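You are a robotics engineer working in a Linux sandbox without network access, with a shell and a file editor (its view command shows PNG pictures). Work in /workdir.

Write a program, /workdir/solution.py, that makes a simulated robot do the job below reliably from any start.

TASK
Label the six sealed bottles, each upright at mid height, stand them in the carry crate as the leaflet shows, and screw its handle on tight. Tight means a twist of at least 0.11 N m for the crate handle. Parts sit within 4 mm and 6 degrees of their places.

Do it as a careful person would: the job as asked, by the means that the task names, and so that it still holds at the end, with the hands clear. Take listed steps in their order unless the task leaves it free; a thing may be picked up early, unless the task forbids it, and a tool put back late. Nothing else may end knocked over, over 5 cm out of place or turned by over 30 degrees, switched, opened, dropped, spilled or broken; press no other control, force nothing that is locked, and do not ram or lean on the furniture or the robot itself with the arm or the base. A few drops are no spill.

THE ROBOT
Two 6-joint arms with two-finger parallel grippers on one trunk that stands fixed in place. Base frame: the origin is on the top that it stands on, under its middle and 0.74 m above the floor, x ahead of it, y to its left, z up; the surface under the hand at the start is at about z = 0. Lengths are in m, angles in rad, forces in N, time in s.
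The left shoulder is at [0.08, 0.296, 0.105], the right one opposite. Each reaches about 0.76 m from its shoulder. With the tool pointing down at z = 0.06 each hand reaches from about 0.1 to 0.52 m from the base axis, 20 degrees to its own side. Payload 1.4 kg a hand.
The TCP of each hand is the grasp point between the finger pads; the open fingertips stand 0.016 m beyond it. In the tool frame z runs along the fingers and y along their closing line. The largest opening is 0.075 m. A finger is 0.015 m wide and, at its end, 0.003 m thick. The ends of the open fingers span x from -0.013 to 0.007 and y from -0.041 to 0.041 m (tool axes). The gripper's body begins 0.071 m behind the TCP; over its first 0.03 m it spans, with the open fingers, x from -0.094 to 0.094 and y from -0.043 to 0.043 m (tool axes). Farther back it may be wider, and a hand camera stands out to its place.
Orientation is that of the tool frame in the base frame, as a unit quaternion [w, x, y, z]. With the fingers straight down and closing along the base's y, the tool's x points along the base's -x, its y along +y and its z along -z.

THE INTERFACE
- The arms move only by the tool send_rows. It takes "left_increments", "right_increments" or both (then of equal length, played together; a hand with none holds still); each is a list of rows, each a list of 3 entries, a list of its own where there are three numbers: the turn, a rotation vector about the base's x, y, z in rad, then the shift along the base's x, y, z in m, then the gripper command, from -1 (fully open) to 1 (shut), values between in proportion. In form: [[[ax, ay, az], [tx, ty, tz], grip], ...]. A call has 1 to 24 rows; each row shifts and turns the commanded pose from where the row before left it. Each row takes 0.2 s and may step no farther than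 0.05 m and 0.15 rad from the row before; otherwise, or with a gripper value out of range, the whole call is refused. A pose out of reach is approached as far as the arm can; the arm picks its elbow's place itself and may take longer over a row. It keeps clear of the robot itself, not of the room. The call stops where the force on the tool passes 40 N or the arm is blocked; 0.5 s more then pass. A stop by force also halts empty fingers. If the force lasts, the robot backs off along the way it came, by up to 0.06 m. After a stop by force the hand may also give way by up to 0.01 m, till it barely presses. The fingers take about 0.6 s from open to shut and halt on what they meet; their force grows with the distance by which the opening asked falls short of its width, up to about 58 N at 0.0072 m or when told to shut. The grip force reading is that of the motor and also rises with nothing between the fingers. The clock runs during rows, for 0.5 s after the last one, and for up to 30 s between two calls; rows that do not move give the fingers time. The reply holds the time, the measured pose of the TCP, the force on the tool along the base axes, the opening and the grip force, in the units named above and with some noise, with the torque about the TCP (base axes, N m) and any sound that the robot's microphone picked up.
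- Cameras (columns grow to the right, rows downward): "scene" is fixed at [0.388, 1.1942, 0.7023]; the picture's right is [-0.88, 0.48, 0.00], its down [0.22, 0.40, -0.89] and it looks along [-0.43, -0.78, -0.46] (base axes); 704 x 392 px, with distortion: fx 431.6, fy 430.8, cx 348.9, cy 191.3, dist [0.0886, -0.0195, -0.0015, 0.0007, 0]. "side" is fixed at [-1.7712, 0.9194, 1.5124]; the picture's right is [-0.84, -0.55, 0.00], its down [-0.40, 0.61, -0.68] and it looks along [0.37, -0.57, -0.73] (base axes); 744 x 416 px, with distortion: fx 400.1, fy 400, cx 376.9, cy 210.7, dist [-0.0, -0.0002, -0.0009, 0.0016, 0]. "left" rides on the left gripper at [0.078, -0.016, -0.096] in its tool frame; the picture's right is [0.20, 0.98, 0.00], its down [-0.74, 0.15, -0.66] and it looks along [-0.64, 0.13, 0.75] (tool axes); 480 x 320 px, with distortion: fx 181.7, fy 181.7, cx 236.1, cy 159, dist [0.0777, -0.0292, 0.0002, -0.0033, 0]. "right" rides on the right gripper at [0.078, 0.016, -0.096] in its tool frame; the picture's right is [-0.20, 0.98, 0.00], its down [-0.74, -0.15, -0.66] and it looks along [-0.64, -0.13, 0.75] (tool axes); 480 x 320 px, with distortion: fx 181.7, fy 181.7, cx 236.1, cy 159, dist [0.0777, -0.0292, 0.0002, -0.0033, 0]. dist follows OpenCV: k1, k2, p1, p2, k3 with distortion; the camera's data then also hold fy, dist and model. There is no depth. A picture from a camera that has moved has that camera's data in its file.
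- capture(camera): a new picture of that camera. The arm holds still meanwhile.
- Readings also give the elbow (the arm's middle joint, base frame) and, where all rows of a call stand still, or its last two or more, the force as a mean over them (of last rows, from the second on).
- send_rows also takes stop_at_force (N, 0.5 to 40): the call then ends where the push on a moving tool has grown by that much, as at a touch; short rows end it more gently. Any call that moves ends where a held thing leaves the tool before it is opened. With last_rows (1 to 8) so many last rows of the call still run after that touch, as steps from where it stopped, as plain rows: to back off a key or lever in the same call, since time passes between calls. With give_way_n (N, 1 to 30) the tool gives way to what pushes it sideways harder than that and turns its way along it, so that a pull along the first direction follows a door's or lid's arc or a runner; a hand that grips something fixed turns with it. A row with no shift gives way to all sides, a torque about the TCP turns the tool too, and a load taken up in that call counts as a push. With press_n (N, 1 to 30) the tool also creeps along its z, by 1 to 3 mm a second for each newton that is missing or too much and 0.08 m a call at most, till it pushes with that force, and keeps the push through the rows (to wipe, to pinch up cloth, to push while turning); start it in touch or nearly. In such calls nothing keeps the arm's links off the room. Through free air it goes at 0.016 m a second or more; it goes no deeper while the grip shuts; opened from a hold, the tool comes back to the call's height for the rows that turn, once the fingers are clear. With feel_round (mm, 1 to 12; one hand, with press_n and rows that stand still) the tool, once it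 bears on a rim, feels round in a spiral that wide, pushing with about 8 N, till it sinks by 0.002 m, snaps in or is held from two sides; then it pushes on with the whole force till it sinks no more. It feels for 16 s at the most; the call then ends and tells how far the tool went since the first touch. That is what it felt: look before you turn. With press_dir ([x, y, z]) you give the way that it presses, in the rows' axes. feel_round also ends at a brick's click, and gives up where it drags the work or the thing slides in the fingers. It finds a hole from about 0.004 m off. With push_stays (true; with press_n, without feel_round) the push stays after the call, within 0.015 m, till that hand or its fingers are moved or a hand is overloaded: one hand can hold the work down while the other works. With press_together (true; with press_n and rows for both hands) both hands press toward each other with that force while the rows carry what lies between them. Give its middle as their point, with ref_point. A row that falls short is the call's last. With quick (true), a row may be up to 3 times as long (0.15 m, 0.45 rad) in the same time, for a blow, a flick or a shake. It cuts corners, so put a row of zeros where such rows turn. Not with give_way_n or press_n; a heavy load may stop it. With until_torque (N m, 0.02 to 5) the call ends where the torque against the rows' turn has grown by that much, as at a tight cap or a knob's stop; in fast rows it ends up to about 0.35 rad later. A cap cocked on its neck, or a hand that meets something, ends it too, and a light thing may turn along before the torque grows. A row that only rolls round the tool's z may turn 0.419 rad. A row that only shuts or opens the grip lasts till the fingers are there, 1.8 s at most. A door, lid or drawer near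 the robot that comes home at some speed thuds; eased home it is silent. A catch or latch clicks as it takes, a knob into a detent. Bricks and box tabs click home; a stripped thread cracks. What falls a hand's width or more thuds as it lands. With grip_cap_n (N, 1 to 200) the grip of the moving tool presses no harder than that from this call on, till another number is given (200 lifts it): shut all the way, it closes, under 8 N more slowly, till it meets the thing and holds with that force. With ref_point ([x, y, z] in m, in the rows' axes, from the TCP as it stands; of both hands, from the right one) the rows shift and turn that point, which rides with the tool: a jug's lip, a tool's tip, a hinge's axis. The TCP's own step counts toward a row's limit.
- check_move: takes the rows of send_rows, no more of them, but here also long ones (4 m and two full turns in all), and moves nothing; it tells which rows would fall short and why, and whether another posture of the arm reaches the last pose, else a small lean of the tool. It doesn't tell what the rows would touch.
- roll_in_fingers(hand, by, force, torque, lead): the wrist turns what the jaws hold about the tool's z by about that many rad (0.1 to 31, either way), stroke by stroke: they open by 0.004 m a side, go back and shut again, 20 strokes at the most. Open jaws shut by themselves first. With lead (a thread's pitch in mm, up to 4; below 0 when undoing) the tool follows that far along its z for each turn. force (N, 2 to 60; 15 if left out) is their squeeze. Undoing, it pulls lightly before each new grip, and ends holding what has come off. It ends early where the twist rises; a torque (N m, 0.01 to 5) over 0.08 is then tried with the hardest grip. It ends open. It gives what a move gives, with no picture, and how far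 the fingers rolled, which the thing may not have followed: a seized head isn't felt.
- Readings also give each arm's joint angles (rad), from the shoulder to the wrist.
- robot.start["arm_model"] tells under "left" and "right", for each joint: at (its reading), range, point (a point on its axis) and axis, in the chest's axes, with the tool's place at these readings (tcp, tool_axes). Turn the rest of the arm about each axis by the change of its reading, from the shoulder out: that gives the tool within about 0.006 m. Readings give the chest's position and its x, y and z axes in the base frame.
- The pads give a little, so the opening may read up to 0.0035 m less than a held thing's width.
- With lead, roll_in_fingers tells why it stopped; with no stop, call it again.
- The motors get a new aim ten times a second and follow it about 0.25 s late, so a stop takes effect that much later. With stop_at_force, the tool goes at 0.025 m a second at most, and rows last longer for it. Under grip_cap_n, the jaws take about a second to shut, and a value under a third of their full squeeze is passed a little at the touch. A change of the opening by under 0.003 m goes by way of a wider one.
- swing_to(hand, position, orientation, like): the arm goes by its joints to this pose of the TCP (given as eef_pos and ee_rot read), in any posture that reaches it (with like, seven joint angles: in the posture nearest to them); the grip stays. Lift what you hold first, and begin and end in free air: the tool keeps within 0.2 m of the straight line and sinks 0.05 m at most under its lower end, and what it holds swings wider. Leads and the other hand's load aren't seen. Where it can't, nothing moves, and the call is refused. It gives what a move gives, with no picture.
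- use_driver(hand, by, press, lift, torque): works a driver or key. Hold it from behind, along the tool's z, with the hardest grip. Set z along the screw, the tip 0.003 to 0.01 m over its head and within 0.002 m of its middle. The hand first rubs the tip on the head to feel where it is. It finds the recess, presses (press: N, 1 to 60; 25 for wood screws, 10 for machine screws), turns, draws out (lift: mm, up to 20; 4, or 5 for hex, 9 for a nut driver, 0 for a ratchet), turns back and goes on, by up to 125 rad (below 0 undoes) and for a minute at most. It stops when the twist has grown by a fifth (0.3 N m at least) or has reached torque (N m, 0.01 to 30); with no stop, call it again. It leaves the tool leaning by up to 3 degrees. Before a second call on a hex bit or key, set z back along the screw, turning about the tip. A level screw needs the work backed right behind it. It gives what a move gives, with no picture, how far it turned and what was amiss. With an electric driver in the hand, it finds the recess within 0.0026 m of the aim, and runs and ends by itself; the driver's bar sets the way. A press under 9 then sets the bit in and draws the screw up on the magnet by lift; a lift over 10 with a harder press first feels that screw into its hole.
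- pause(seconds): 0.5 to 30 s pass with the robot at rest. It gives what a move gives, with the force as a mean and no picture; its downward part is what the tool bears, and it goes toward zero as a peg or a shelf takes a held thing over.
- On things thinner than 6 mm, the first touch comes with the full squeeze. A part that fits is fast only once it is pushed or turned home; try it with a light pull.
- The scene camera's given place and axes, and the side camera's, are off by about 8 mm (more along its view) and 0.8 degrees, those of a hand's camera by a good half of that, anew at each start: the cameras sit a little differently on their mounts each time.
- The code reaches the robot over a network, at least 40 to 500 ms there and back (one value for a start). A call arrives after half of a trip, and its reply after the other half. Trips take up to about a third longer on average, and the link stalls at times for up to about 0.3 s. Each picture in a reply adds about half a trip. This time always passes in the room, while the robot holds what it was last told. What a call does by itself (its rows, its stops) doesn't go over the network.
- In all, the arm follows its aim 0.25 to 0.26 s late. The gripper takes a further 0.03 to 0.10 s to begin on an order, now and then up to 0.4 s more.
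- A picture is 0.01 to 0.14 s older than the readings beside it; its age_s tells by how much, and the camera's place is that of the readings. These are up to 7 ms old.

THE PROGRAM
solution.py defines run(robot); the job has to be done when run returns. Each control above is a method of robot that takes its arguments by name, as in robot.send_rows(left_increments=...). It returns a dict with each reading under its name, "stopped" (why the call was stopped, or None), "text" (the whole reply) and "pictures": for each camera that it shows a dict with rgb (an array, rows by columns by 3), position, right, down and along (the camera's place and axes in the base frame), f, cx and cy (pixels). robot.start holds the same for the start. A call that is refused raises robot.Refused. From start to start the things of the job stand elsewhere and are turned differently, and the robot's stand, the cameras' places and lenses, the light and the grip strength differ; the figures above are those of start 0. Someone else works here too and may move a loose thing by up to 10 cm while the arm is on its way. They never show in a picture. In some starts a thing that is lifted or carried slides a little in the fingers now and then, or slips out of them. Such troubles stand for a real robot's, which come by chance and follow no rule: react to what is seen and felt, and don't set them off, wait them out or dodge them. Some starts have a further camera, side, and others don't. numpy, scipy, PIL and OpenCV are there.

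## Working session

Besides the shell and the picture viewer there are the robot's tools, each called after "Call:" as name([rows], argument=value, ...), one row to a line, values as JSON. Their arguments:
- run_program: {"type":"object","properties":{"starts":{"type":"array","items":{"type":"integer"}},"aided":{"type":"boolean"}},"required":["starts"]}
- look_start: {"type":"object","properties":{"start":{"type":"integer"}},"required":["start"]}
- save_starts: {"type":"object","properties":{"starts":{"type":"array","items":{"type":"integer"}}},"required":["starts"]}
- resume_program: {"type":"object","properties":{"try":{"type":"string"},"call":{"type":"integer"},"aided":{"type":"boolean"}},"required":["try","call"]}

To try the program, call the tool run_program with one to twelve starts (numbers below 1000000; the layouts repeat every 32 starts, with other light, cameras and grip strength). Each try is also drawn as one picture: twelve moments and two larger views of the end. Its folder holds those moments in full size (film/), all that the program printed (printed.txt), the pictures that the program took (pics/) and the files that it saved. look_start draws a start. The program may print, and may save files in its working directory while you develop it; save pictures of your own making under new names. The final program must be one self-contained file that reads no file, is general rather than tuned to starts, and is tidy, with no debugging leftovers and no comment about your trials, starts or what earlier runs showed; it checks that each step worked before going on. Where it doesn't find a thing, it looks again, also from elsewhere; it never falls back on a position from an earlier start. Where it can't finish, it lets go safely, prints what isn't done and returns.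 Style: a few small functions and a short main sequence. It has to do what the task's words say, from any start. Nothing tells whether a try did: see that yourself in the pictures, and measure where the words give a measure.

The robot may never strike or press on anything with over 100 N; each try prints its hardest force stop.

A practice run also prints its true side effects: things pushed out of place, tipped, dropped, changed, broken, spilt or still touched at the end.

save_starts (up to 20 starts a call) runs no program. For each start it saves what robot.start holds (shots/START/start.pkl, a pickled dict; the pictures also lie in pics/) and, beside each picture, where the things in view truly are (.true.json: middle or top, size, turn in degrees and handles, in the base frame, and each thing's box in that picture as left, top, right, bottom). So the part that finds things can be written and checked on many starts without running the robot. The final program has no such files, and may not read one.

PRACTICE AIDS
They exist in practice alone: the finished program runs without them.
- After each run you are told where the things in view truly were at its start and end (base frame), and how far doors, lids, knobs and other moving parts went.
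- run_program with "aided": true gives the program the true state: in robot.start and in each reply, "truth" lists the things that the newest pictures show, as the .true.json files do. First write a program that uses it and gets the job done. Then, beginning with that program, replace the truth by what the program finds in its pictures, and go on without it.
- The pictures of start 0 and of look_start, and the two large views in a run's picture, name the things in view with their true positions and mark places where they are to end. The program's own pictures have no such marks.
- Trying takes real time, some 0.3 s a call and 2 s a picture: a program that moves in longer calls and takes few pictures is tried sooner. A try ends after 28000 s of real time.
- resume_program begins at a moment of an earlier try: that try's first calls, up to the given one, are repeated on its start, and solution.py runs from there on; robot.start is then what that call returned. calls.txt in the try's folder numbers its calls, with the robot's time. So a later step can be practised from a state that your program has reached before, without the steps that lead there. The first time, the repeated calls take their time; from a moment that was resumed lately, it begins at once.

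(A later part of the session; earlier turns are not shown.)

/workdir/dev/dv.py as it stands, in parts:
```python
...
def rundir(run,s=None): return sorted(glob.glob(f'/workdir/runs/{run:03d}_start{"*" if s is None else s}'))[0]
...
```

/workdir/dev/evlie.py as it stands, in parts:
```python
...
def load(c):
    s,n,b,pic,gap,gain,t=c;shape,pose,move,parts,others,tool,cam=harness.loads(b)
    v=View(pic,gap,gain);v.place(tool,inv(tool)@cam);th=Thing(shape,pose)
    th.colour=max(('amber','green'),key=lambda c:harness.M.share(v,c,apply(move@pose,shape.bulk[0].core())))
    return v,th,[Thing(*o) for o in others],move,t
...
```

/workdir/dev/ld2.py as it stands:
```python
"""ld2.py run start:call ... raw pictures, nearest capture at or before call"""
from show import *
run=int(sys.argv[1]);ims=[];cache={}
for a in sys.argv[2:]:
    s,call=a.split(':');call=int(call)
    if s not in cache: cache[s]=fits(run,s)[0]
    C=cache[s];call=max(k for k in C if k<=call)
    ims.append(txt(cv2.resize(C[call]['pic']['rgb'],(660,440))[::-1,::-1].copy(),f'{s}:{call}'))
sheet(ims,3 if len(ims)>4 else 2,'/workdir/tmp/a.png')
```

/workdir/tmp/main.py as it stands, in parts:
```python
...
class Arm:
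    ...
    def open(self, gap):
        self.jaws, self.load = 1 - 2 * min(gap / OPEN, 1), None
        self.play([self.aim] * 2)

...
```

View /workdir/tmp/a.png

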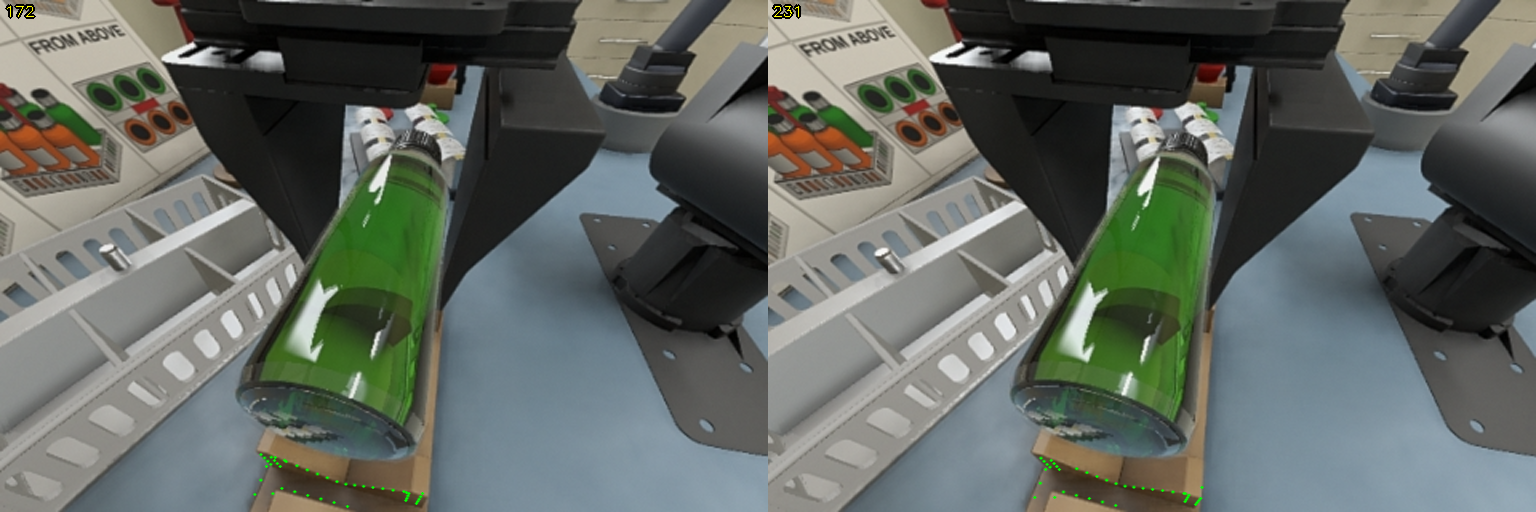

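```bash
cd /workdir; grep -n -A12 "^def share" src/*.py; grep -n -A10 "def shows" src/c_vision.py; for s in 64002 64013 64020; do echo == $s; grep -v "share\|views 19\|fit label views\|settle\|offsets" runs/048_start$s/log.txt | cut -c1-300 | tail -n +12 | head -64; done
```

```text
src/d_search.py:24:def share(view, hue, points, others=()):
src/d_search.py-25-    """How much of what a view shows of some points has a hue."""
src/d_search.py-26-    seen = sample(view.hues[hue], view.project(points))[view.shows(points, others)]
src/d_search.py-27-    return seen.sum() / (len(seen) + 3)
src/d_search.py-28-
src/d_search.py-29-
src/d_search.py-30-def unhidden(view, things):
src/d_search.py-31-    """Mask of the pixels that show neither the gripper nor some things, flat bases aside."""
src/d_search.py-32-    mask = view.clear.copy()
src/d_search.py-33-    for thing in things:
src/d_search.py-34-        for hull in thing.shape.hulls:
src/d_search.py-35-            points = apply(view.back @ thing.pose, hull)
src/d_search.py-36-            if points[:, 2].min() > 0.01:
89:    def shows(self, points, others=()):
90-        seen = sample(self.clear, self.project(points)) > 0.9
91-        for other in others:
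92-            seen &= ~other.hides(points, self.eye)
93-        return seen
94-
95-    def normals(self, edges):
96-        at = self.project(edges[:, :3])
97-        along = unit(self.project(edges[:, :3] + 1e-4 * edges[:, 3:]) - at)
98-        return at, along[:, ::-1] * [-1, 1]
99-
== 64002
   68 gap 36.4 > 36.4
[68 t115] set_label r 0.21 az 22
FORCED row 2 at [288.9 259.8 105.6]
   69 PRINT setback: forced drop
[69 t116] let_go
[72 t120] survey
   112 label None true height 179.3 spin err 46.1 radial 56.3
   slots 5 hints [[276, 272], [272, 207]] False
   LABELS [([281, 278, 4], 0, -175.0)]
[112 t162] inspect_hint
   114 read [276. 272.   0.] (array([281.2, 277. ,   4.6]), 3, -175) [([0.249, 0.194, 0.042], 0, -167.0), ([0.281, 0.278, 0.004], 0, -175.0)]
[114 t185] pinch_label
   119 sink 0.028 0.0135
   125 gap 39.7 > 39.7
   pinched cover 7.9 over 2.0 room 8.3
[125 t212] set_label r 0.21 az 23
FORCED row 4 at [312.8 299.2 103.7]
   127 PRINT setback: forced drop
[127 t216] let_go
[130 t221] survey
   170 label None true height 148.6 spin err 57.0 radial 71.6
   slots 5 hints [[308, 307], [272, 211]] False
   LABELS [([311, 312, 4], 0, 135.0)]
[170 t263] inspect_hint
   172 read [308. 308.   0.] (array([311.3, 311.4,   3.8]), 1, -225) [([0.311, 0.312, 0.004], 0, 135.0)]
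[172 t286] pinch_label
   177 sink 0.028 0.0127
   183 gap 40.0 > 40.0
   pinched cover 8.4 over 2.0 room 14.0
[183 t310] set_label r 0.21 az 23
FORCED row 2 at [317.3 248.5  94.6]
   185 PRINT setback: forced drop
[185 t317] let_go
[188 t321] survey
   227 label None true height 187.1 spin err 55.0 radial 68.0
   slots 5 hints [[300, 272], [272, 211]] False
   LABELS [([307, 274, 4], 180, -89.0)]
[227 t362] inspect_hint
   229 read [300. 272.   0.] (array([305.4, 272.7,   5.3]), 179, -269) [([0.307, 0.274, 0.004], 180, -89.0)]
[229 t385] shift_label
[229 t385] pinch_label
   234 sink 0.028 0.0126
   240 gap 36.6 > 36.6
== 64013
   68 gap 37.0 > 37.0
[68 t120] set_label r 0.21 az -50
FORCED row 1 at [179.6   9.2 104. ]
   69 PRINT setback: forced drop
[69 t121] let_go
[72 t126] survey
   111 label None true height 192.8 spin err -14.5 radial 33.1
   slots 5 hints [[180, 16]] False
   LABELS [([191, 20, 11], 157, -9.0)]
[111 t167] inspect_hint
[111 t167] take_label
   120 gap 36.6 > 36.6
[120 t207] set_label r 0.21 az -50
FORCED row 1 at [221.2   2.8 105.9]
   121 PRINT setback: forced drop
[121 t208] let_go
[124 t213] survey
   163 label None true height 184.6 spin err -4.7 radial 33.1
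   slots 4 hints [[184, 16]] False
   LABELS [([191, 26, 11], 155, -21.0), ([198, 28, 10], 162, -15.0)]
[163 t254] inspect_hint
[163 t254] take_label
   173 gap 36.7 > 36.7
[173 t296] set_label r 0.21 az -50
FORCED row 1 at [169.2 -38.8 105.1]
   174 PRINT setback: forced drop
[174 t298] let_go
[177 t302] survey
   216 label None true height 184.6 spin err -2.8 radial 33.0
   slots 3 hints [[184, 23], [167, -48]] False
   LABELS [([191, 26, 11], 155, -21.0), ([174, -39, 16], 180, -10.0), ([198, 28, 10], 162, -15.0)]
[216 t344] inspect_hint
   218 read [184.  24.   0.] (array([190.8,  30.5,  10.5]), 164, -193) [([0.191, 0.026, 0.011], 155, -21.0), ([0.174, -0.039, 0.016], 180, -10.0), ([0.198, 0.028, 0.01], 162, -15.0)]
[218 t368] inspect_hint
   220 read [168. -48.  12.] (array([162.9, -37.3,  17.4]), 165, -196) [([0.191, 0.026, 0.011], 155, -21.0), ([0.174, -0.039, 0.016], 180, -10.0), ([0.131, -0.123, 0.042], 0, 169.0), ([0.198, 0.028, 0.01], 162, -15.0), ([0.207, -0.081, 0.042], 0, 169.0)]
[220 t373] shift_label
[220 t373] pinch_label
   222 PRINT setback: a fallen label is not where it was
[222 t381] let_go
[225 t386] survey
   264 label None true height 184.6 spin err -4.0 radial 33.1
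   slots 3 hints [[167, -48], [184, 23]] False
   LABELS [([191, 26, 11], 155, -21.0), ([174, -39, 16], 180, -10.0), ([198, 28, 10], 162, -15.0)]
[264 t428] inspect_hint
   266 read [168. -48.  12.] (array([161.3, -36.5,  18.8]), 175, -193) [([0.191, 0.026, 0.011], 155, -21.0), ([0.174, -0.039, 0.016], 180, -10.0), ([0.131, -0.123, 0.042], 0, 169.0), ([0.198, 0.028, 0.01], 162, -15.0), ([0.207, -0.081, 0.042], 0, 169.0)]
[266 t452] inspect_hint
   268 read [184.  24.   0.] (array([190.1,  31. ,  11.7]), 163, -195) [([0.191, 0.026, 0.011], 155, -21.0), ([0.174, -0.039, 0.016], 180, -10.0), ([0.198, 0.028, 0.01], 162, -15.0)]
[268 t457] shift_label
[268 t457] pinch_label
   273 sink 0.028 0.0152
   278 PRINT setback: the grip missed
[278 t486] let_go
[281 t490] survey
   320 label None 
   slots 3 hints [[167, -40], [184, 35]] False
   LABELS []
[320 t532] inspect_hint
   322 read [168. -40.  12.] (array([161.4, -36.5,  18.2]), 174, -193) []
[322 t555] inspect_hint
   324 read [184.  36.   0.] (array([188.5,  42.1,   6.9]), 178, -194) []
[324 t558] shift_label
[324 t558] pinch_label
   326 PRINT setback: a fallen label is not where it was
[326 t567] let_go
== 64020
   70 gap 36.7 > 36.7
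[70 t139] set_label r 0.21 az 23
FORCED row 2 at [280.9 258.4 106.4]
   71 PRINT setback: forced drop
[71 t140] let_go
[74 t145] survey
   114 label None true height 208.0 spin err 41.0 radial 51.7
   slots 5 hints [[276, 252]] False
   LABELS [([285, 254, 4], 0, -180.0)]
[114 t195] inspect_hint
   116 read [276. 252.   0.] (array([282.5, 255.4,   4.8]), 3, -181) [([0.285, 0.254, 0.004], 0, -180.0)]
[116 t219] take_label
   125 gap 36.9 > 36.9
[125 t242] set_label r 0.21 az 24
FORCED row 1 at [345.5 226.2 101.9]
   126 PRINT setback: forced drop
[126 t244] let_go
[129 t249] survey
   169 label None true height 207.8 spin err 41.5 radial 52.1
   slots 4 hints [[276, 256], [332, 219]] False
   LABELS [([285, 254, 4], 0, -180.0), ([326, 227, 16], 180, -7.0)]
[169 t298] inspect_hint
   171 read [276. 256.   0.] (array([282.2, 255.4,   4.9]), 3, -181) [([0.285, 0.254, 0.004], 0, -180.0), ([0.326, 0.227, 0.016], 180, -7.0)]
[171 t322] inspect_hint
   173 read [332. 220.  12.] (array([323.4, 228.1,  16.8]), 179, -189) [([0.285, 0.254, 0.004], 0, -180.0), ([0.295, 0.144, 0.042], 0, 179.0), ([0.326, 0.227, 0.016], 180, -7.0), ([0.361, 0.142, 0.042], 0, 179.0)]
[173 t328] take_label
   182 STOP stopped in row 6 (left hand): the held thing left the tool; the commanded pose is now the measured one 
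   182 PRINT setback: stopped in row 6 (left hand): the held thing left the tool; the commanded pose is now the measured one
[182 t351] let_go
[185 t357] survey
   224 label None true height 208.1 spin err 40.8 radial 51.5
   slots 3 hints [[248, 144], [332, 219], [276, 256]] False
   LABELS [([285, 254, 4], 0, -180.0), ([249, 142, 4], 180, -1.0), ([326, 227, 16], 180, -7.0)]
[224 t405] inspect_hint
   226 read [248. 144.   0.] (array([242.4, 145.9,   7.6]), 176, -183) [([0.249, 0.142, 0.004], 180, -1.0), ([0.294, 0.089, 0.042], 0, 179.0)]
[226 t428] inspect_hint
   228 read [332. 220.  12.] (array([321.1, 228.5,  17.1]), 178, -189) [([0.285, 0.254, 0.004], 0, -180.0), ([0.326, 0.227, 0.016], 180, -7.0), ([0.361, 0.142, 0.042], 0, 179.0)]
[228 t434] inspect_hint
   230 read [276. 256.   0.] (array([279.2, 256.3,   5.6]), 4, -181) [([0.285, 0.254, 0.004], 0, -180.0), ([0.326, 0.227, 0.016], 180, -7.0)]
[230 t439] shift_label
[230 t439] pinch_label
   236 STOP stopped in row 8 (left hand): the force on the tool passed its limit at 44 N (the readings are from after the stop); the commanded pose is now the measured one 
   236 sink 0.028 0.0073
   243 gap 38.1 > 38.1
   pinched cover 5.8 over 1.8 room 8.7
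[248 t493] inspect_hint
   250 read [137.1  61.1   0. ] (array([114.3,  51.3,   7.8]), 5, -24) [([0.12, 0.05, 0.004], 0, -23.0)]
[250 t498] shift_label
[250 t498] pinch_label
   255 sink 0.028 0.0110
   261 gap 39.8 > 39.8
```

```bash
cd /workdir; cat src/h_labels.py src/i_fallen.py src/j_steps.py src/m_main.py
```

```text
# ------------------------------------------------------------------ labels

LABEL_GAP, TIPS_CLEAR = 0.0368, 0.0635
SHOVES, PLAY = (0.005, 0.015, 0.025, 0.035), 0.007


def shoved(cradle, shove):
    """The cradle after a bottle has been pushed back against its end stop."""
    return Thing(CRADLE, cradle.pose @ shift(min(0, PLAY - shove)))


def shove_needed(arm, table):
    """How far to push back with the next bottle, so that the hand has room to come for its cap again."""
    fixed = table.things(table.cradle, *table.loose())

    def room(shove):
        cradle = shoved(table.cradle, shove)
        plan = choose(arm, raise_plans(arm, lying_in(Thing(CRADLE, cradle.pose @ shift(0.003)))), fixed, -1)
        rear = apply(cradle.pose, LOAD_BALLS[CRADLE][:, :3])
        return min(plan.room if plan else -1, *(t.distance(rear).min() for t in fixed))

    return max((shove for shove in SHOVES if table.shoved + shove < 0.038), key=room, default=SHOVES[0])


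def lay_plan(arm, cradle, load, shove, lean, sway, last):
    """Rest the held bottle's bottom on the cradle's end stop, then let its cap turn in the fingers as it sinks."""
    pivot, yaw = cradle.point(-0.063, 0, 0.035), heading(cradle.pose[:3, 0])
    first, cap = grip_pitch(load.pose) - lean, apply(load.pose, [0, 0, CAP_HEIGHT])

    def pose(t):
        stop = cradle.pose @ shift(-0.063 - shove * min(1.5 * t, 1), 0, 0.026 + 0.005 * min(2 * t, 1))
        bottom = stop @ turn(1, lean + t * (np.pi / 2 - lean)) @ shift(0.001 * t - 0.009)
        T = tool_pose(apply(bottom, [0, 0, CAP_HEIGHT]), yaw, first + t * (last - first)) @ shift(*-cap)
        return arm.eased(T, pivot, sway)

    touch, *path = map(pose, np.arange(7) / 6)
    hover, clear = arm.eased(shift(z=0.027) @ touch, most=14 * DEG), shift(z=0.06) @ path[-1]
    pushed = as_load(shoved(cradle, shove), path[-1]) if shove > PLAY else None
    return Plan(shove=shove, angles=(lean, sway, last), hover=hover, touch=touch, path=path, clear=clear,
                legs=[([hover, touch], CAP_GAP, load), (path, CAP_GAP, None), (path[-1:], LOOSE, pushed), ([clear], LOOSE, None)])


def lay_plans(arm, cradle, load, shove):
    return (lay_plan(arm, cradle, load, shove, lean * DEG, sway * DEG, last * DEG)
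            for sway, lean, last in product((0, 8, 16, 24), (28, 35, 21, 42), (10, 20, 0)))


def lay_in_cradle(arm, table, bottle, plan):
    view = go_to(arm, table, plan.hover, None, bottle)
    if set_down_if_slid(arm, table, view):
        return
    plan = lay_plan(arm, table.cradle, arm.load, plan.shove, *plan.angles)
    move = locate(arm, view, table.cradle, table.things(bottle, table.cradle))
    arm.settle(arm.eased(move @ shift(z=0.019) @ plan.touch), 0.002)
    arm.glide(move @ plan.touch, step=0.004)
    arm.squeeze(12)
    arm.glide(*(move @ T for T in plan.path), step=0.008)
    table.cradle.pose = shoved(table.cradle, plan.shove).pose
    table.shoved += max(0, plan.shove - PLAY)
    bottle.pose = lying_in(table.cradle).pose
    arm.open(LOOSE)
    arm.glide(move @ plan.clear)


def label_grip(crown, pitch):
    """The tool's pose for the label whose crown is at a pose; the fingertips hold its two edges."""
    return crown @ tool_pose([0, 0, -0.008], np.pi / 2, pitch) @ shift(z=-0.009)


def crown_of(bottle):
    """Where a label belongs on the bottle in the cradle: at its middle, with the label's top toward the cap."""
    return on_table(*bottle.point(z=LABEL_HEIGHT)[:2], heading(bottle.pose[:3, 2]) - np.pi / 2) @ shift(z=0.0682)


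def drop_plan(bottle, load):
    """Let a held label down just over the bottle, after a look from over the bottle's middle."""
    drop = shift(z=0.0105) @ crown_of(bottle) @ inv(load.pose)
    hover = shift(z=0.035) @ drop
    ahead = 0.068 - (inv(bottle.pose) @ hover @ MOUNT)[2, 3]
    look = shift(*ahead * bottle.pose[:3, 2] + [0, 0, 0.003]) @ hover
    return Plan(look=look, hover=hover, drop=drop, legs=[([look, hover, drop], 0.049, None)])


def rack_plan(arm, table, bottle, slot, pitch):
    label = Thing(LABEL, table.rack.pose @ slot)
    grip = label_grip(label.pose, pitch)
    near, ready, load = arm.eased(shift(z=0.02) @ grip), arm.eased(shift(z=0.045) @ grip), as_load(label, grip)
    drop = drop_plan(bottle, load)
    return Plan(slot=slot, ready=ready, near=near, grip=grip, load=load, drop=drop,
                legs=[([ready, near, grip], 0.049, None)] + drop.legs)


def rack_plans(arm, table, bottle):
    """The labels nearest to the bottle go first, so that none is carried over another."""
    slots = sorted(table.slots, key=lambda slot: np.linalg.norm(apply(table.rack.pose, slot[:3, 3]) - bottle.middle))
    return (rack_plan(arm, table, bottle, slot, pitch * DEG) for slot in slots for pitch in (5, -3, 13, 21, -10, 29, 37))


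def press_plans(bottle):
    for pitch in (5, -3, -10, 13):
        press = shift(z=0.0135) @ label_grip(crown_of(bottle), pitch * DEG)
        over = shift(z=0.035) @ press
        yield Plan(over=over, press=press, legs=[([over], WIDE, None), ([press], 0.015, None)])


def emblems(view, poses):
    """What is printed on a label at each of some poses, less its shading, as unit vectors."""
    a, y = np.meshgrid(np.linspace(-0.62, 0.62, 24), np.linspace(-0.016, 0.016, 24))
    face = np.dstack([0.0252 * np.sin(a), y, 0.0252 * (np.cos(a) - 1)]).reshape(-1, 3)
    grey = np.log(view.smooth.mean(2) + 10)
    ink = np.clip(grey - cv2.medianBlur(grey, 5) / 2 - cv2.GaussianBlur(grey, (0, 0), 2.5) / 2, -0.1, 0.05)
    seen = sample(ink, view.project(face @ np.swapaxes(poses[:, :3, :3], 1, 2) + poses[:, None, :3, 3]))
    return unit(seen - seen.mean(1, keepdims=True))


def take_label(arm, table, plan):
    view = go_to(arm, table, plan.ready, 0.049)
    parts = [(LABEL, plan.slot), (RACK, np.eye(4))] + [(LABEL, slot) for slot in table.slots if slot is not plan.slot]
    move = locate(arm, view, table.rack, table.things(table.rack), parts)
    if table.emblem is None:
        table.emblem = emblems(view, (move @ plan.load.thing.pose)[None])[0]
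    arm.settle(move @ plan.near)
    arm.creep(move @ plan.grip)
    arm.take(plan.load, LABEL_GAP, 5, [move @ plan.near, move @ plan.ready])
    table.slots = [slot for slot in table.slots if slot is not plan.slot]


def set_label(arm, table, bottle, plan):
    view = go_to(arm, table, plan.look)
    slip = check_load(arm, view)
    move = locate(arm, view, bottle, table.things(bottle, table.cradle))
    tips = apply(plan.drop @ slip, [[-0.007, 0, 0.016], [0.007, 0, 0.016]])
    drop = move @ shift(z=max(0, TIPS_CLEAR - tips[:, 2].min())) @ plan.drop @ slip
    arm.settle(shift(z=0.012) @ drop, 0.0008)
    arm.creep(drop)
    arm.play([arm.q])
    arm.open(arm.gap + 0.008)
    table.unpressed, table.hints = True, []
    arm.glide(move @ plan.hover, step=0.01)


def press_label(arm, table, bottle, plan):
    """Press the label down with the fingertips and check where it sits."""
    others = table.things(bottle, table.cradle)
    move = locate(arm, go_to(arm, table, plan.over, WIDE), bottle, others)
    arm.open(0.015)
    arm.settle(move @ shift(z=0.012) @ plan.press, 0.002)
    arm.glide(move @ shift(z=-0.016) @ plan.press, step=0.004)
    arm.glide(move @ plan.over, step=0.01)
    arm.open(WIDE)
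    view, before = arm.look(), bottle.middle
    move = locate(arm, view, bottle, others)
    bottle.labelled = find_label([view], bottle, others, move @ inv(level_part(move, before))) is not None
    table.unpressed = False
    if not (bottle.labelled or table.hints):
        raise Setback("the label is not on the bottle")
# ----------------------------------------------------------- fallen labels

RIM = label_edges()[:, :3]
# A fallen label lies on either face, flat or propped up, or it stands on an arched end.
ATTITUDES = [slant @ face for face in (np.eye(4), turn(1, np.pi))
             for slant in [np.eye(4)] + [turn(axis, s * 20 * DEG) for axis in (0, 1) for s in SIGNS]
             ] + [turn(0, s * np.pi / 2) for s in SIGNS]
LABEL_LENGTH, PINCH_ROOM, HOVER = 0.04, 0.011, 0.016
LOW_PITCHES, STEEP_PITCHES = np.array([5, 15, 25, -5]) * DEG, np.array([43, -38, 35, -32]) * DEG
FARTHEST_SWING = 82 * DEG


def floor_under(table, point):
    """The height of the table, or of a thing's base, under a point."""
    return max(thing.shape.bulk[0].high[2] * (thing.distance(np.r_[point[:2], 0.003]) < 0)
               for thing in (table.rack, table.cradle, table.stand))


def resting(pose, floor):
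    """A label's pose, moved up or down onto a floor."""
    return shift(z=floor - apply(pose, RIM)[:, 2].min()) @ pose


def fallen(spot, yaw, attitude):
    return resting(on_table(*spot[:2], yaw) @ attitude @ shift(*-LABEL.middle), spot[2])


def rim_contrast(view, mask, poses):
    """For each pose of a label, how much paler a picture is inside its rim than outside."""
    at = view.project(RIM @ np.swapaxes(poses[:, :3, :3], 1, 2) + poses[:, None, :3, 3])
    outward = 2.5 * unit(at - at.mean(1, keepdims=True))
    inner, outer = (sample(view.smooth, at + s * outward) for s in (-1, 1))
    inner, outer = (np.log(np.maximum(2 * rgb.min(2) - rgb.max(2), 0) + 30) for rgb in (inner, outer))
    return (sample(mask, at) * np.tanh((inner - outer) / 0.3)).mean(1)


def fit_fallen(view, start, others):
    """Move a label onto a picture's edges. Gives its pose and the share of its edges found."""
    return fit_edges([view], [(LABEL, np.eye(4))], lambda x: about(apply(start, LABEL.middle), twist(x)) @ start, np.zeros(6),
                     [0.01, 0.01, 0.005, 0.15, 0.15, 0.2], (5, 4, 3, 2, 1.5, 1.5), others)


def best_shifted(view, mask, pose, rises=(0, 0, 1)):
    """The best of the poses round one, with its contrast."""
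    moves = MM * lattice((-12, 12, 2), (-12, 12, 2), rises)
    poses = np.tile(pose, (len(moves), 1, 1))
    poses[:, :3, 3] += moves
    contrast = rim_contrast(view, mask, poses)
    return contrast.max(), poses[contrast.argmax()]


def read_label(view, near, emblem, others):
    """The pose of a fallen label near a spot, or None. If its emblem doesn't show, its glue faces the camera."""
    mask, steps = unhidden(view, others), MM * lattice((-40, 40, 4), (-40, 40, 4), (0, 0, 1))
    paper = sample(view.hues["white"] * mask, view.project(near + [0, 0, 0.008] + steps[:, None] + patch((-16, 16), (-16, 16))))
    spot = near + steps[np.argmax(paper.mean(1) - 4 * np.linalg.norm(steps, axis=1))]
    rated = sorted((best_shifted(view, mask, fallen(spot, yaw, attitude)) for attitude in ATTITUDES for yaw in HALF_TURN[::2]),
                   key=lambda pair: -pair[0])

    def best_fit(side):
        starts = (pose for _, pose in rated if side * pose[:3, 2] @ (view.eye - pose[:3, 3]) > 0)
        fits = (fit_fallen(view, pose, others) for pose in islice(starts, 6))
        return max(((hits + rim_contrast(view, mask, pose[None])[0], pose) for pose, hits in fits), key=lambda pair: pair[0])

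    (_, front), (merit, back) = map(best_fit, SIGNS)
    turned = np.array([front @ on_table(x * MM, y * MM, yaw * DEG) for x, y, yaw in lattice((-3, 3, 0.6), (-3, 3, 0.6), (0, 270, 90))])
    likeness = emblems(view, turned) @ emblem
    return turned[likeness.argmax()] if likeness.max() > 0.48 else back if merit > 1.15 else None


def viewing_plans(arm, table, spot, side):
    """Poses to one side from which the hand's camera sees most of a spot."""
    points, plans = spot + np.vstack([ring(radius, 0.008, 12)[:, :3] for radius in (0.01, 0.022)]), []
    for height, aside in product((0.065, 0.09, 0.12), side * np.arange(0, 110, 15) * DEG):
        pose = arm.eased(tool_pose(spot + [0, 0, height], bearing(spot) + aside, 10 * DEG))
        hidden = np.any([t.hides(points, (pose @ MOUNT)[:3, 3]) for t in table.things()], 0).mean()
        if hidden < 0.45 and room_for(arm, [([pose], OPEN, None)], table.things(*table.loose())) > 0.004:
            plans.append(Plan(pose=pose, hidden=hidden, legs=[([pose], OPEN, None)]))
    return [plan for plan in plans if plan.hidden < min(p.hidden for p in plans) + 0.1]


def inspect_hint(arm, table, bench):
    """Look closely at the first place where a lost label may be."""
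    spot = np.r_[table.hints[0][:2], floor_under(table, table.hints[0])]
    sides = sorted(filter(None, (viewing_plans(arm, table, spot, side) for side in SIGNS)), key=lambda plans: plans[0].hidden)
    for plans in sides:
        plan = plan_with_room(arm, table, plans, [b for b in table.bottles if table.cradled(b)], bench)
        if plan is None:
            return
        pose = read_label(go_to(arm, table, plan.pose, OPEN), spot, table.emblem, table.things())
        if pose is not None:
            rim = apply(pose, RIM)
            table.strays.append(Thing(LABEL, resting(pose, floor_under(table, (rim.mean(0) + rim[rim[:, 2].argmin()]) / 2))))
            break
    table.hints = [hint for hint in table.hints[1:] if all(label.distance(hint) > 0.005 for label in table.strays)]


def pad_cover(points):
    """How far points in tool axes lie inside the outline of a finger's pad."""
    x, _, z = points.T
    return np.min([0.007 - x, 0.0155 - z, 0.777 * (x + 0.0068) - 0.629 * (z - 0.0158)], 0)


def pinch_plan(arm, label, things, quarters, pitch, forward=0.0):
    """Pinch a label by its arched ends or, after an odd number of quarter turns, by its straight edges.

    The fingertips go down till they touch what lies below, and come back a little.
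    """
    closing, width = (label.pose @ turn(2, quarters * np.pi / 2))[:3, 1], (LABEL_LENGTH, LABEL_GAP)[quarters % 2]
    facing_it = shift(*label.middle) @ turn(2, heading(closing) - np.pi / 2) @ shift(forward)
    roll = np.sign(closing[2]) * np.interp(abs(closing[2]), [0.08, 0.35, 0.5], [0, 0.35, 0.52])
    level = facing_it @ turn(0, roll) @ turn(1, np.pi - pitch) @ shift(z=-0.012)
    balls, rises = hand_balls(width + PINCH_ROOM), np.arange(0.025, -0.025, -0.0005)
    points = apply(level, balls[:, :3]) + rises[:, None, None] * [0, 0, 1]
    room = np.min([points[..., 2]] + [t.distance(points) - 0.0015 for t in things if t.distance(label.middle) < 0.12], 0)
    touch = shift(z=rises[np.argmax((room - balls[:, 3]).min(1) < 0)]) @ level
    rim = apply(inv(touch) @ label.pose, RIM)
    cover = min(pad_cover(rim[s * rim[:, 1] > (s * rim[:, 1]).max() - 0.001]).max() for s in SIGNS)
    over, hover = np.clip(cover - 0.004, 0, 0.002), shift(z=HOVER) @ touch
    ready, feasible = arm.eased(shift(z=0.055) @ touch), abs(closing[2]) < 0.5 and arm.reaches(shift(z=-0.012) @ touch)
    return Plan(label=label, width=width, cover=cover if feasible else -1, over=over, ready=ready, hover=hover,
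                load=as_load(label, shift(z=over) @ touch), legs=[([ready, hover, shift(z=0.005) @ touch], width + PINCH_ROOM, None)])


def pinch_label(arm, table, plan):
    label, others = plan.label, table.things(plan.label)
    view = go_to(arm, table, plan.ready, plan.width + PINCH_ROOM)
    pose, hits = fit_fallen(view, best_shifted(view, unhidden(view, others), label.pose, (0, 12, 3))[1], others)
    if hits < 0.35:
        raise Setback("a fallen label is not where it was")
    rise = np.clip(apply(pose, LABEL.middle)[2] - label.middle[2], 0, 0.008)
    move = shift(z=rise) @ level_part(pose @ inv(label.pose), label.middle)
    hover = move @ plan.hover
    arm.settle(hover)
    depth = arm.sink(hover, HOVER + 0.012)
    arm.settle(hover)
    arm.creep(shift(z=plan.over - depth) @ hover)
    table.strays.remove(label)
    table.misses += 1
    arm.take(plan.load, plan.width, 5, [hover, arm.eased(move @ plan.ready)], 0.005)
    table.misses = 0


def righting_pitch(load):
    """The tool's pitch at which a held label, if let go, falls on its glue side."""
    level = np.arctan2(-load.pose[0, 2], -load.pose[2, 2])
    return np.sign(level) * max(min(abs(level), 35 * DEG), abs(level) - 60 * DEG)


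def onward_pick(arm, label, bottle, things):
    """A pinch with which a label can go onto a lying bottle or, if its glue is not down, be righted. None if there is none."""
    if label.upright:
        picks = (pinch_plan(arm, label, things, 2, pitch) for pitch in LOW_PITCHES)
        picks = (pick for pick in picks if room_for(arm, drop_plan(bottle, pick.load).legs, []) > 0)
    else:
        picks = (pinch_plan(arm, label, things, quarters, pitch) for pitch in STEEP_PITCHES for quarters in range(4))
        picks = (pick for pick in picks if abs(righting_pitch(pick.load)) < FARTHEST_SWING)
    return choose(arm, (pick for pick in picks if pick.cover > 0.003), things, 0.002)


def any_pick(arm, label, things, least, misses):
    """A pinch to get a label out of where it lies: that with the most cover or, after misses, others in turn. Or None."""
    picks = (pinch_plan(arm, label, things, *way) for way in product(range(4), LOW_PITCHES, np.array([0, 7, -7, 12, -12]) * MM))
    picks = sorted((pick for pick in picks if pick.cover > least), key=lambda pick: -pick.cover)
    best = list(islice((pick for pick in picks if room_for(arm, pick.legs, things) > 0.002), 10))
    return best[3 * misses % len(best)] if best else None


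def release_plans(arm, table, pick, bottle):
    """Ways to let go of a label just over a free spot, righted if that can be, and turned for the next pinch."""
    pitch, fixed = righting_pitch(pick.load), table.things(pick.label, *table.loose()) + [bottle]
    righted = abs(pitch) < FARTHEST_SWING
    pitch = pitch if righted else np.arctan2(pick.load.pose[0, 2], pick.load.pose[2, 2])
    balls = np.vstack([hand_balls(pick.width), np.c_[apply(pick.load.pose, RIM), 0 * RIM[:, 0]]])
    height = 0.01 - (apply(tool_pose([0, 0, 0], 0, pitch), balls[:, :3])[:, 2] - balls[:, 3]).min()
    spots = sorted(free_spots(arm, table, [pick.label, *table.loose()])[::3],
                   key=lambda spot: -min(0.17, *(b.distance(spot + [0, 0, 0.03]) for b in table.bottles)))
    for spot, aside in product(spots, 1.28 * ASIDE):
        place = tool_pose(spot + [0, 0, height], bearing(spot) + aside, pitch)
        hover = arm.eased(shift(z=0.04) @ place)
        legs, landing = [([hover, place], pick.width + PINCH_ROOM, None)], place @ pick.load.pose
        if room_for(arm, legs, fixed) > 0.006:
            goal = fallen(landing[:3, 3] * [1, 1, 0], heading(landing[:3, 1]) - np.pi / 2, turn(1, 0 if righted else np.pi))
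            onward = onward_pick(arm, Thing(LABEL, goal), bottle, fixed)
            if onward:
                yield Plan(place=place, hover=hover, spot=goal[:3, 3], legs=legs + onward.legs)


def shift_label(arm, table, pick, plan):
    pinch_label(arm, table, pick)
    arm.travel(plan.hover, table.things())
    arm.settle(plan.place, 0.003)
    arm.open(pick.width + 2 * PINCH_ROOM)
    arm.glide(plan.hover, step=0.012)
    table.hints.insert(0, plan.spot)


def stray_step(arm, table, bottle, bench):
    """Do the next piece of getting a fallen label onto the bottle in the cradle. Tells whether there was one."""
    if table.lost and table.hints:
        inspect_hint(arm, table, bench)
        return True
    lying, standing = bottle or lying_in(table.cradle), [b for b in table.loose() if b is not bottle]
    for label in table.strays:
        fixed = table.things(label, *standing)
        pick = table.misses % 2 == 0 and onward_pick(arm, label, lying, fixed + [lying] if label.upright else fixed)
        ready = pick and label.upright
        pick = pick or any_pick(arm, label, fixed, 0.003 if bottle else -0.001, table.misses)
        if pick is None or ready and not bottle:
            continue
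        if move_bottle(arm, table, in_way(arm, pick.legs, standing, 0.006), bench + pick.legs):
            return True
        plans = [drop_plan(bottle, pick.load)] if ready else islice(release_plans(arm, table, pick, lying), 40)
        plan = plan_with_room(arm, table, plans, [label, bottle, table.cradle], bench + pick.legs)
        if plan and ready:
            pinch_label(arm, table, pick)
            set_label(arm, table, bottle, plan)
        elif plan:
            shift_label(arm, table, pick, plan)
        return True
    return False
# --------------------------------------------------------------- labelling

def laying_grips(arm, cradle, shove):
    """The pitches of a cap grip from which a bottle can be laid in the cradle, each with some ways to do so."""
    loads = {pitch: as_load(Thing(BOTTLE, np.eye(4)), tool_pose([0, 0, CAP_HEIGHT], 0, pitch * DEG))
             for pitch in (30, 37, 44, 23)}
    lays = {pitch: list(islice((p for p in lay_plans(arm, cradle, load, shove) if room_for(arm, p.legs, []) > 0), 12))
            for pitch, load in loads.items()}
    return {pitch: plans for pitch, plans in lays.items() if plans}


def bench_legs(arm, table, grips):
    """What the hand sweeps over the cradle and the rack while it labels a bottle."""
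    lying, bare = lying_in(table.cradle), table.things(table.cradle, table.rack, *table.bottles)
    plans = [choose(arm, plans, bare, -1) for plans in (sum(grips.values(), []), raise_plans(arm, lying), press_plans(lying))]
    plans += [choose(arm, (p for p in rack_plans(arm, table, lying) if p.slot is slot), bare) for slot in table.slots]
    return [leg for plan in plans if plan for leg in plan.legs]


def cradle_next(arm, table, bare, grips, bench):
    """Lay one of the bare bottles in the cradle; those that lie, or stand in the way, go first."""
    first = in_way(arm, bench, bare)
    bare = sorted(bare, key=lambda b: (b.upright, (first + [b]).index(b), reach(b.middle)))
    for bottle in bare:
        if not bottle.upright and (move_bottle(arm, table, [bottle], bench) or clear_round(arm, table, bottle, bench)):
            return
        pick = bottle.upright and choose(arm, pick_plans(arm, bottle, grips), table.things(bottle))
        if pick:
            lay = plan_with_room(arm, table, grips[pick.pitch], [bottle, table.cradle], bench)
            if lay:
                pick_up(arm, table, pick)
                lay_in_cradle(arm, table, bottle, lay)
            return
    if not move_bottle(arm, table, bare, bench) and not any(clear_round(arm, table, b, bench) for b in bare):
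        raise Setback("no bare bottle can be got at")


def empty_cradle(arm, table, bottle, bench):
    """Stand the bottle from the cradle on the table. Tells whether it came to that."""
    plan = plan_with_room(arm, table, raise_plans(arm, bottle), [bottle, table.cradle], bench)
    if plan:
        raise_up(arm, table, plan)
        stand_down(arm, table, bottle, bench)
    return plan is not None


def label_cradled(arm, table, bottle, bench):
    """Take the bottle in the cradle one step further: set a label on it, press that down, or stand the bottle up."""
    without = [bottle, table.cradle]
    if bottle.labelled:
        empty_cradle(arm, table, bottle, bench)
    elif table.unpressed:
        plan = plan_with_room(arm, table, press_plans(bottle), without, bench)
        if plan:
            press_label(arm, table, bottle, plan)
    elif stray_step(arm, table, bottle, bench):
        pass
    elif table.slots:
        plan = plan_with_room(arm, table, rack_plans(arm, table, bottle), without + [table.rack], bench)
        if plan:
            take_label(arm, table, plan)
            set_label(arm, table, bottle, plan.drop)
    elif empty_cradle(arm, table, bottle, bench) and not table.strays:
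        raise Setback("a label is lost")


def label_at_hand(arm, table):
    """Whether there will be a label to take once a bottle lies in the cradle."""
    lying = lying_in(table.cradle)
    return table.slots or any(label.upright and onward_pick(arm, label, lying, table.things(label, *table.loose()) + [lying])
                              for label in table.strays)


def tidying_step(arm, table):
    """Take away a bottle that has fallen onto something, the uppermost first. Tells whether there was one."""
    fallen = [b for b in table.loose() if not table.cradled(b) and (b in table.on_cradle() or not b.upright and b.middle[2] > 0.026)]
    fallen.sort(key=lambda b: -b.middle[2])
    bench = table.bench or []
    if fallen and not (move_bottle(arm, table, fallen, bench) or any(clear_round(arm, table, b, bench) for b in fallen)
                       or move_bottle(arm, table, fallen, bench, -0.006)):
        raise Setback("a fallen bottle cannot be got at")
    return bool(fallen)


def labelling_step(arm, table):
    """Do the next piece of the labelling. Tells whether there was one."""
    bottle = next((b for b in table.bottles if table.cradled(b)), None)
    bare = [b for b in table.bottles if not b.labelled]
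    if bottle is None and not bare:
        return False
    if bottle is None or table.bench is None:
        grips = laying_grips(arm, table.cradle, shove_needed(arm, table))
        table.bench = bench_legs(arm, table, grips)
    bench = table.bench if bare else []
    if bottle:
        label_cradled(arm, table, bottle, bench)
    elif not stray_step(arm, table, None, bench):
        if not label_at_hand(arm, table):
            raise Setback("no label can be got at")
        cradle_next(arm, table, bare, grips, bench)
    return True
# -------------------------------------------------------------------- main

def put_back(arm, table):
    """Return what the hand holds to where it was taken from."""
    load = arm.load
    if load.shape is HANDLE and abs(grip_pitch(load.first) - grip_pitch(load.pose)) > 7 * DEG:
        pivot_handle(arm, table, grip_pitch(load.first))
    view = go_to(arm, table, load.way[-1], None, load.thing)
    (check_handle if load.shape is HANDLE else check_load)(arm, view, 15)
    *down, home = (arm.eased(T @ load.first @ inv(load.pose)) for T in load.way[::-1])
    arm.glide(*down, step=0.008)
    if load.shape is not HANDLE:
        arm.settle(down[-1])
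        arm.glide(shift(z=-0.002) @ home, step=0.004)
    elif not peck(arm, shift(z=0.004) @ down[-1], PECKS[:19], np.inf):
        raise Setback("the handle does not go back into its stand")
    arm.open(load.gap)


def back_off(arm):
    clear = arm.eased(shift(z=0.045) @ arm.target)
    if arm.reaches(clear):
        arm.glide(clear, step=0.008)


def let_go(arm, table):
    """After a setback: set down what the hand still holds, open it and draw it back."""
    load = arm.load
    arm.play([arm.aim] * 4)
    if load is not None and abs(arm.gap - load.width) < 0.005:
        back_off(arm)
        if load.shape is BOTTLE and not load.thing.upright and load.width < 0.04:
            stand_down(arm, table, load.thing)
        else:
            put_back(arm, table)
    else:
        arm.open(min(arm.gap + 0.012, OPEN))
    back_off(arm)


def attempt(action, *arguments):
    """Tells whether an action went through."""
    try:
        action(*arguments)
        return True
    except Setback as trouble:
        print(f"setback: {trouble}")
        return False


def work(arm, table, skew, budget):
    survey(arm, table, skew)
    for _ in budget:
        if not any(step(arm, table) for step in (tidying_step, labelling_step, crating_step, handle_step)):
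            return


def report(table):
    missing = {"bottles to label": 6 - sum(b.labelled for b in table.bottles), "bottles to crate": 6 - len(table.crated()),
               "handle to screw tight": int(not table.tight)}
    print("not done: " + ", ".join(f"{n} {what}" for what, n in missing.items() if n) if any(missing.values()) else "done")


def run(robot):
    park_right_arm(robot)
    arm, table = Arm(robot, "left"), Table()
    arm.rise(0.24)
    budget = iter(range(240))
    for skew in 3 * (0, 6, -6, 3, -3, 9, -9):
        if attempt(work, arm, table, skew, budget):
            break
        if not attempt(let_go, arm, table):
            attempt(let_go, arm, table)
    attempt(arm.travel, fk(HIGHWAY + [-60 * DEG, 0, 0, 0, 0, 0]), table.things())
    report(table)
```

```bash
cd /workdir/dev; cat rd.py | head -30; python rd.py 48 96014 143 146 | cut -c1-700; python - <<'E'
import pickle,glob
d='/workdir/runs/048_start96014'
print(glob.glob(d+'/*'))
E
```

```text
from dv import *
import sys
d=rundir(int(sys.argv[1]),None if sys.argv[2]=='-' else sys.argv[2]);L=pickle.load(open(d+'/rec.pkl','rb'));base=pickle.load(open(d+'/states.pkl','rb'))[2]
for k in range(int(sys.argv[3]),int(sys.argv[4])+1):
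    n,kw,r=L[k-base]
    if n=='capture': print(k,n);continue
    print(k,n[:4],len(kw.get('left_increments',[])),{a:b for a,b in kw.items() if 'incre' not in a},'t%.1f'%r['clock'],np.round(1000*np.array(r['left_eef_pos']),1),'F',r['left_ft_force'],'M',r['left_moment'],'gap %.1f'%(1000*r['left_finger_gap']),r['left_gripper_force'],r['stopped'] or '',[l for l in r['text'].split('\n') if 'sound' in l or 'hear' in l])
143 send 23 {} t209.8 [164.5 392.2  86.1] F [0.2, 0.5, 1.3] M [-0.04, 0.04, -0.05] gap 74.8 0.1  []
144 capture
145 send 15 {} t211.8 [165.4 391.3  24.1] F [2.5, 2.3, -0.1] M [-0.07, 0.06, -0.06] gap 74.8 0.0  []
146 send 4 {} t213.1 [165.2 391.1  24.1] F [1.7, 0.8, 0.5] M [-0.03, 0.06, 0.0] gap 74.8 0.1  []
['/workdir/runs/048_start96014/log.txt', '/workdir/runs/048_start96014/film', '/workdir/runs/048_start96014/calls.txt', '/workdir/runs/048_start96014/solution.py', '/workdir/runs/048_start96014/rec.pkl', '/workdir/runs/048_start96014/printed.txt', '/workdir/runs/048_start96014/pics', '/workdir/runs/048_start96014/film.png', '/workdir/runs/048_start96014/states.pkl']
```

```bash
cd /workdir/dev; python - <<'E'
from dv import *
d=rundir(48,96014);L=pickle.load(open(d+'/rec.pkl','rb'))
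for k in (145,191,237,283):
    print(L[k][2]['text'][:900]);print(L[k][2]['left_joint angles'], L[k][2]['left_elbow'])
E
cat ../src/a_base.py | sed -n 60,161p; python ld2.py 48 96014:144 96014:99 96014:98
```

```text
clock: 211.8
left_eef_pos: [0.1654, 0.3913, 0.0241]
left_ee_rot: [-0.092, -0.364, 0.926, -0.033]
left_ft_force: [2.5, 2.3, -0.1]
left_moment: [-0.07, 0.06, -0.06]
left_finger_gap: 0.0748
left_gripper_force: 0.0
left_joint angles: [-0.721, -0.054, 0.0, 2.349, 1.042, 1.573, 0.028]
left_elbow: [0.0619, 0.3035, 0.3688]
left hand out of reach, approached as far as the arm can: row 6 (row 6: the arm would meet the robot's body; short by 0.004 m and 0.035 rad)
right_eef_pos: [0.2494, -0.4113, 0.3207]
right_ee_rot: [0.347, 0.244, 0.9, -0.097]
right_ft_force: [-0.3, -0.2, 0.5]
right_moment: [0.03, -0.02, 0.0]
right_finger_gap: 0.075
right_gripper_force: 0.0
right_joint angles: [-0.525, -0.408, 0.0, 1.419, 1.395, 1.58, 0.002]
right_elbow: [-0.0134, -0.2569, 0.3475]
left joints allow a turn about the tool's z of: [0.0, -1.92]
chest position: [0.0001, 0.0, 0.1051]
chest axes: [[1.0, 0.0, 0.0], [0.0,
[-0.721, -0.054, 0.0, 2.349, 1.042, 1.573, 0.028] [0.0619, 0.3035, 0.3688]
clock: 277.1
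left_eef_pos: [0.1611, 0.389, 0.0418]
left_ee_rot: [-0.081, -0.365, 0.927, -0.036]
left_ft_force: [-0.3, 0.4, 1.5]
left_moment: [-0.03, 0.03, -0.05]
left_finger_gap: 0.0748
left_gripper_force: 0.1
left_joint angles: [-0.737, -0.122, 0.0, 2.327, 1.117, 1.562, 0.012]
left_elbow: [0.0521, 0.2894, 0.366]
left hand out of reach, approached as far as the arm can: row 4 (row 4: the arm would meet the robot's body; short by 0.015 m and 0.0 rad)
right_eef_pos: [0.2494, -0.4113, 0.3208]
right_ee_rot: [0.347, 0.244, 0.9, -0.097]
right_ft_force: [-0.2, 0.2, 0.3]
right_moment: [0.02, 0.0, -0.01]
right_finger_gap: 0.075
right_gripper_force: 0.1
right_joint angles: [-0.525, -0.408, 0.0, 1.421, 1.395, 1.578, 0.002]
right_elbow: [-0.0134, -0.2569, 0.3475]
left joints allow a turn about the tool's z of: [0.0, -1.92]
chest position: [0.0001, 0.0, 0.1051]
chest axes: [[1.0, 0.0, 0.0], [0.0, 1.0
[-0.737, -0.122, 0.0, 2.327, 1.117, 1.562, 0.012] [0.0521, 0.2894, 0.366]
clock: 342.4
left_eef_pos: [0.1631, 0.3896, 0.034]
left_ee_rot: [-0.088, -0.361, 0.928, -0.035]
left_ft_force: [-0.8, 0.0, 1.4]
left_moment: [-0.05, 0.03, -0.02]
left_finger_gap: 0.0748
left_gripper_force: 0.2
left_joint angles: [-0.726, -0.089, 0.0, 2.335, 1.086, 1.566, 0.016]
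left_elbow: [0.0562, 0.298, 0.3653]
left hand out of reach, approached as far as the arm can: row 4 (row 4: the arm would meet the robot's body; short by 0.012 m and 0.0 rad)
right_eef_pos: [0.2494, -0.4113, 0.3208]
right_ee_rot: [0.347, 0.244, 0.9, -0.097]
right_ft_force: [0.4, -0.4, 0.5]
right_moment: [-0.01, 0.02, -0.03]
right_finger_gap: 0.075
right_gripper_force: 0.0
right_joint angles: [-0.525, -0.408, 0.0, 1.421, 1.395, 1.578, 0.002]
right_elbow: [-0.0125, -0.2585, 0.3446]
left joints allow a turn about the tool's z of: [0.0, -1.92]
chest position: [0.0001, 0.0, 0.1051]
chest axes: [[1.0, 0.0, 0.0], [0.0, 1
[-0.726, -0.089, 0.0, 2.335, 1.086, 1.566, 0.016] [0.0562, 0.298, 0.3653]
clock: 407.1
left_eef_pos: [0.1631, 0.3904, 0.0316]
left_ee_rot: [-0.085, -0.369, 0.925, -0.031]
left_ft_force: [0.5, 0.3, 2.4]
left_moment: [-0.08, 0.01, 0.0]
left_finger_gap: 0.0748
left_gripper_force: 0.1
left_joint angles: [-0.73, -0.093, 0.0, 2.344, 1.07, 1.571, 0.028]
left_elbow: [0.0611, 0.2989, 0.3668]
left hand out of reach, approached as far as the arm can: row 4 (row 4: the arm would meet the robot's body; short by 0.008 m and 0.0 rad)
right_eef_pos: [0.2494, -0.4113, 0.3208]
right_ee_rot: [0.347, 0.244, 0.9, -0.097]
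right_ft_force: [-0.6, -0.3, 0.5]
right_moment: [-0.02, 0.02, -0.04]
right_finger_gap: 0.075
right_gripper_force: 0.0
right_joint angles: [-0.525, -0.408, 0.0, 1.421, 1.395, 1.578, 0.002]
right_elbow: [-0.0125, -0.2585, 0.3446]
left joints allow a turn about the tool's z of: [0.0, -1.92]
chest position: [0.0001, 0.0, 0.1051]
chest axes: [[1.0, 0.0, 0.0], [0.0, 1.0
[-0.73, -0.093, 0.0, 2.344, 1.07, 1.571, 0.028] [0.0611, 0.2989, 0.3668]


def heading(v):
    return np.arctan2(v[1], v[0])


def on_table(x, y, yaw=0.0):
    return shift(x, y) @ turn(2, yaw)


def about(point, T):
    """The move T with point as its origin."""
    return shift(*point) @ T @ shift(*-point)


def step_between(A, B):
    """Shift and rotation vector, along the base's axes, that take A to B."""
    return B[:3, 3] - A[:3, 3], Rotation.from_matrix(B[:3, :3] @ A[:3, :3].T).as_rotvec()


def least_squares(residuals, x, prior, sigma, scale, rounds=6):
    """One linearised, outlier-proof step of a fit that is tied to a prior."""
    r = residuals(x)
    J = np.array([(residuals(x + 1e-5 * e) - r) / 1e-5 for e in np.eye(len(x))]).T
    d, tie = np.zeros(len(x)), 1 / np.asarray(sigma) ** 2
    for _ in range(rounds):
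        weighted = J.T / (1 + ((r + J @ d) / scale) ** 2)
        d = -np.linalg.solve(weighted @ J + np.diag(tie), weighted @ r + (x - prior) * tie)
    return x + d, r + J @ d


# -------------------------------------------------------------- kinematics

SIDE = {"left": 1, "right": -1}
BASE = np.array([0.06, 0.3])
Q_LOW = np.array([-2.583, -1.536, 0.35, -1.536, 0.035, -2.059])
Q_HIGH = np.array([3.019, 2.059, 3.054, 1.536, 3.107, 2.059])
UPPER, FORE, CRANK, WRIST = 0.264, 0.245, 0.06, 0.074
TCP = shift(0.044, 0, 0.1663)


def link_frames(q, side=1):
    """Frames of upper arm, forearm, wrist and tool; q may hold many postures."""
    q = np.moveaxis(np.asarray(q, float), -1, 0)
    upper = shift(BASE[0], BASE[1] * side, 0.105) @ turn(2, -side * q[0]) @ shift(0.02) @ turn(1, q[1])
    fore = upper @ shift(z=UPPER) @ turn(1, q[2])
    wrist = fore @ shift(-CRANK, 0, FORE) @ turn(1, q[3])
    hand = wrist @ shift(z=WRIST) @ turn(0, -side * q[4]) @ turn(1, q[5]) @ turn(0, side * np.pi / 2)
    return upper, fore, wrist, hand @ TCP


def fk(q, side=1):
    return link_frames(q, side)[-1]


def ik(T, side=1):
    """Joint angles for a tool pose; NaN where the arm is too short."""
    centre = T[:3, 3] - T[:3, :3] @ TCP[:3, 3] - [BASE[0], BASE[1] * side, 0.105]
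    M = turn(2, -heading(centre)) @ T @ turn(0, -side * np.pi / 2)
    lean = np.arctan2(-side * M[0, 1], -side * M[2, 1])
    x = np.hypot(*centre[:2]) - 0.02 - WRIST * np.sin(lean)
    z = centre[2] - WRIST * np.cos(lean)
    fore = np.hypot(CRANK, FORE)
    c = (x * x + z * z - UPPER ** 2 - fore ** 2) / (2 * UPPER * fore)
    bend = np.arccos(c) if abs(c) <= 1 else np.nan
    q2 = np.arctan2(x, z) - np.arctan2(fore * np.sin(bend), UPPER + fore * c)
    q3 = bend + np.arctan2(CRANK, FORE)
    return np.array([-side * heading(centre), q2, q3, wrap(lean - q2 - q3),
                     np.arccos(np.clip(M[1, 1], -1, 1)), np.arctan2(-side * M[1, 0], side * M[1, 2])])


def joint_room(q):
    """Angle left to the nearest joint limit, below zero when out of reach. A stretched elbow needs far more of it."""
    return np.nan_to_num(np.minimum((q - Q_LOW) * [1, 1, 0.16, 1, 1, 1], Q_HIGH - q), nan=-1.0).min(-1)


def tool_pose(point, yaw, pitch=0.0, roll=0.0):
    """Fingers down, facing along yaw, then swung forward by pitch and rolled."""
    return shift(*point) @ turn(2, yaw) @ turn(1, np.pi - pitch) @ turn(2, roll)


def base_error(offsets):
    """Errors of the joint readings turn the tool, but hardly shift it where the readings were zeroed."""
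    zeroed = ik(tool_pose([0.38, 0.3, 0.2], 0, 10 * DEG))
    return shift(*(fk(zeroed) - fk(zeroed + offsets))[:3, 3] + [-0.002, 0, 0.003])


def facing(T):
    """The yaw of a tool pose."""
    return heading(T[:3, 1]) - np.pi / 2


def bearing(point):
    return heading(point[:2] - BASE)


def reach(point):
    return np.linalg.norm(point[:2] - BASE)


def polar(angle, radius, z):
    return np.array([*(BASE + radius * np.array([np.cos(angle), np.sin(angle)])), z])
```

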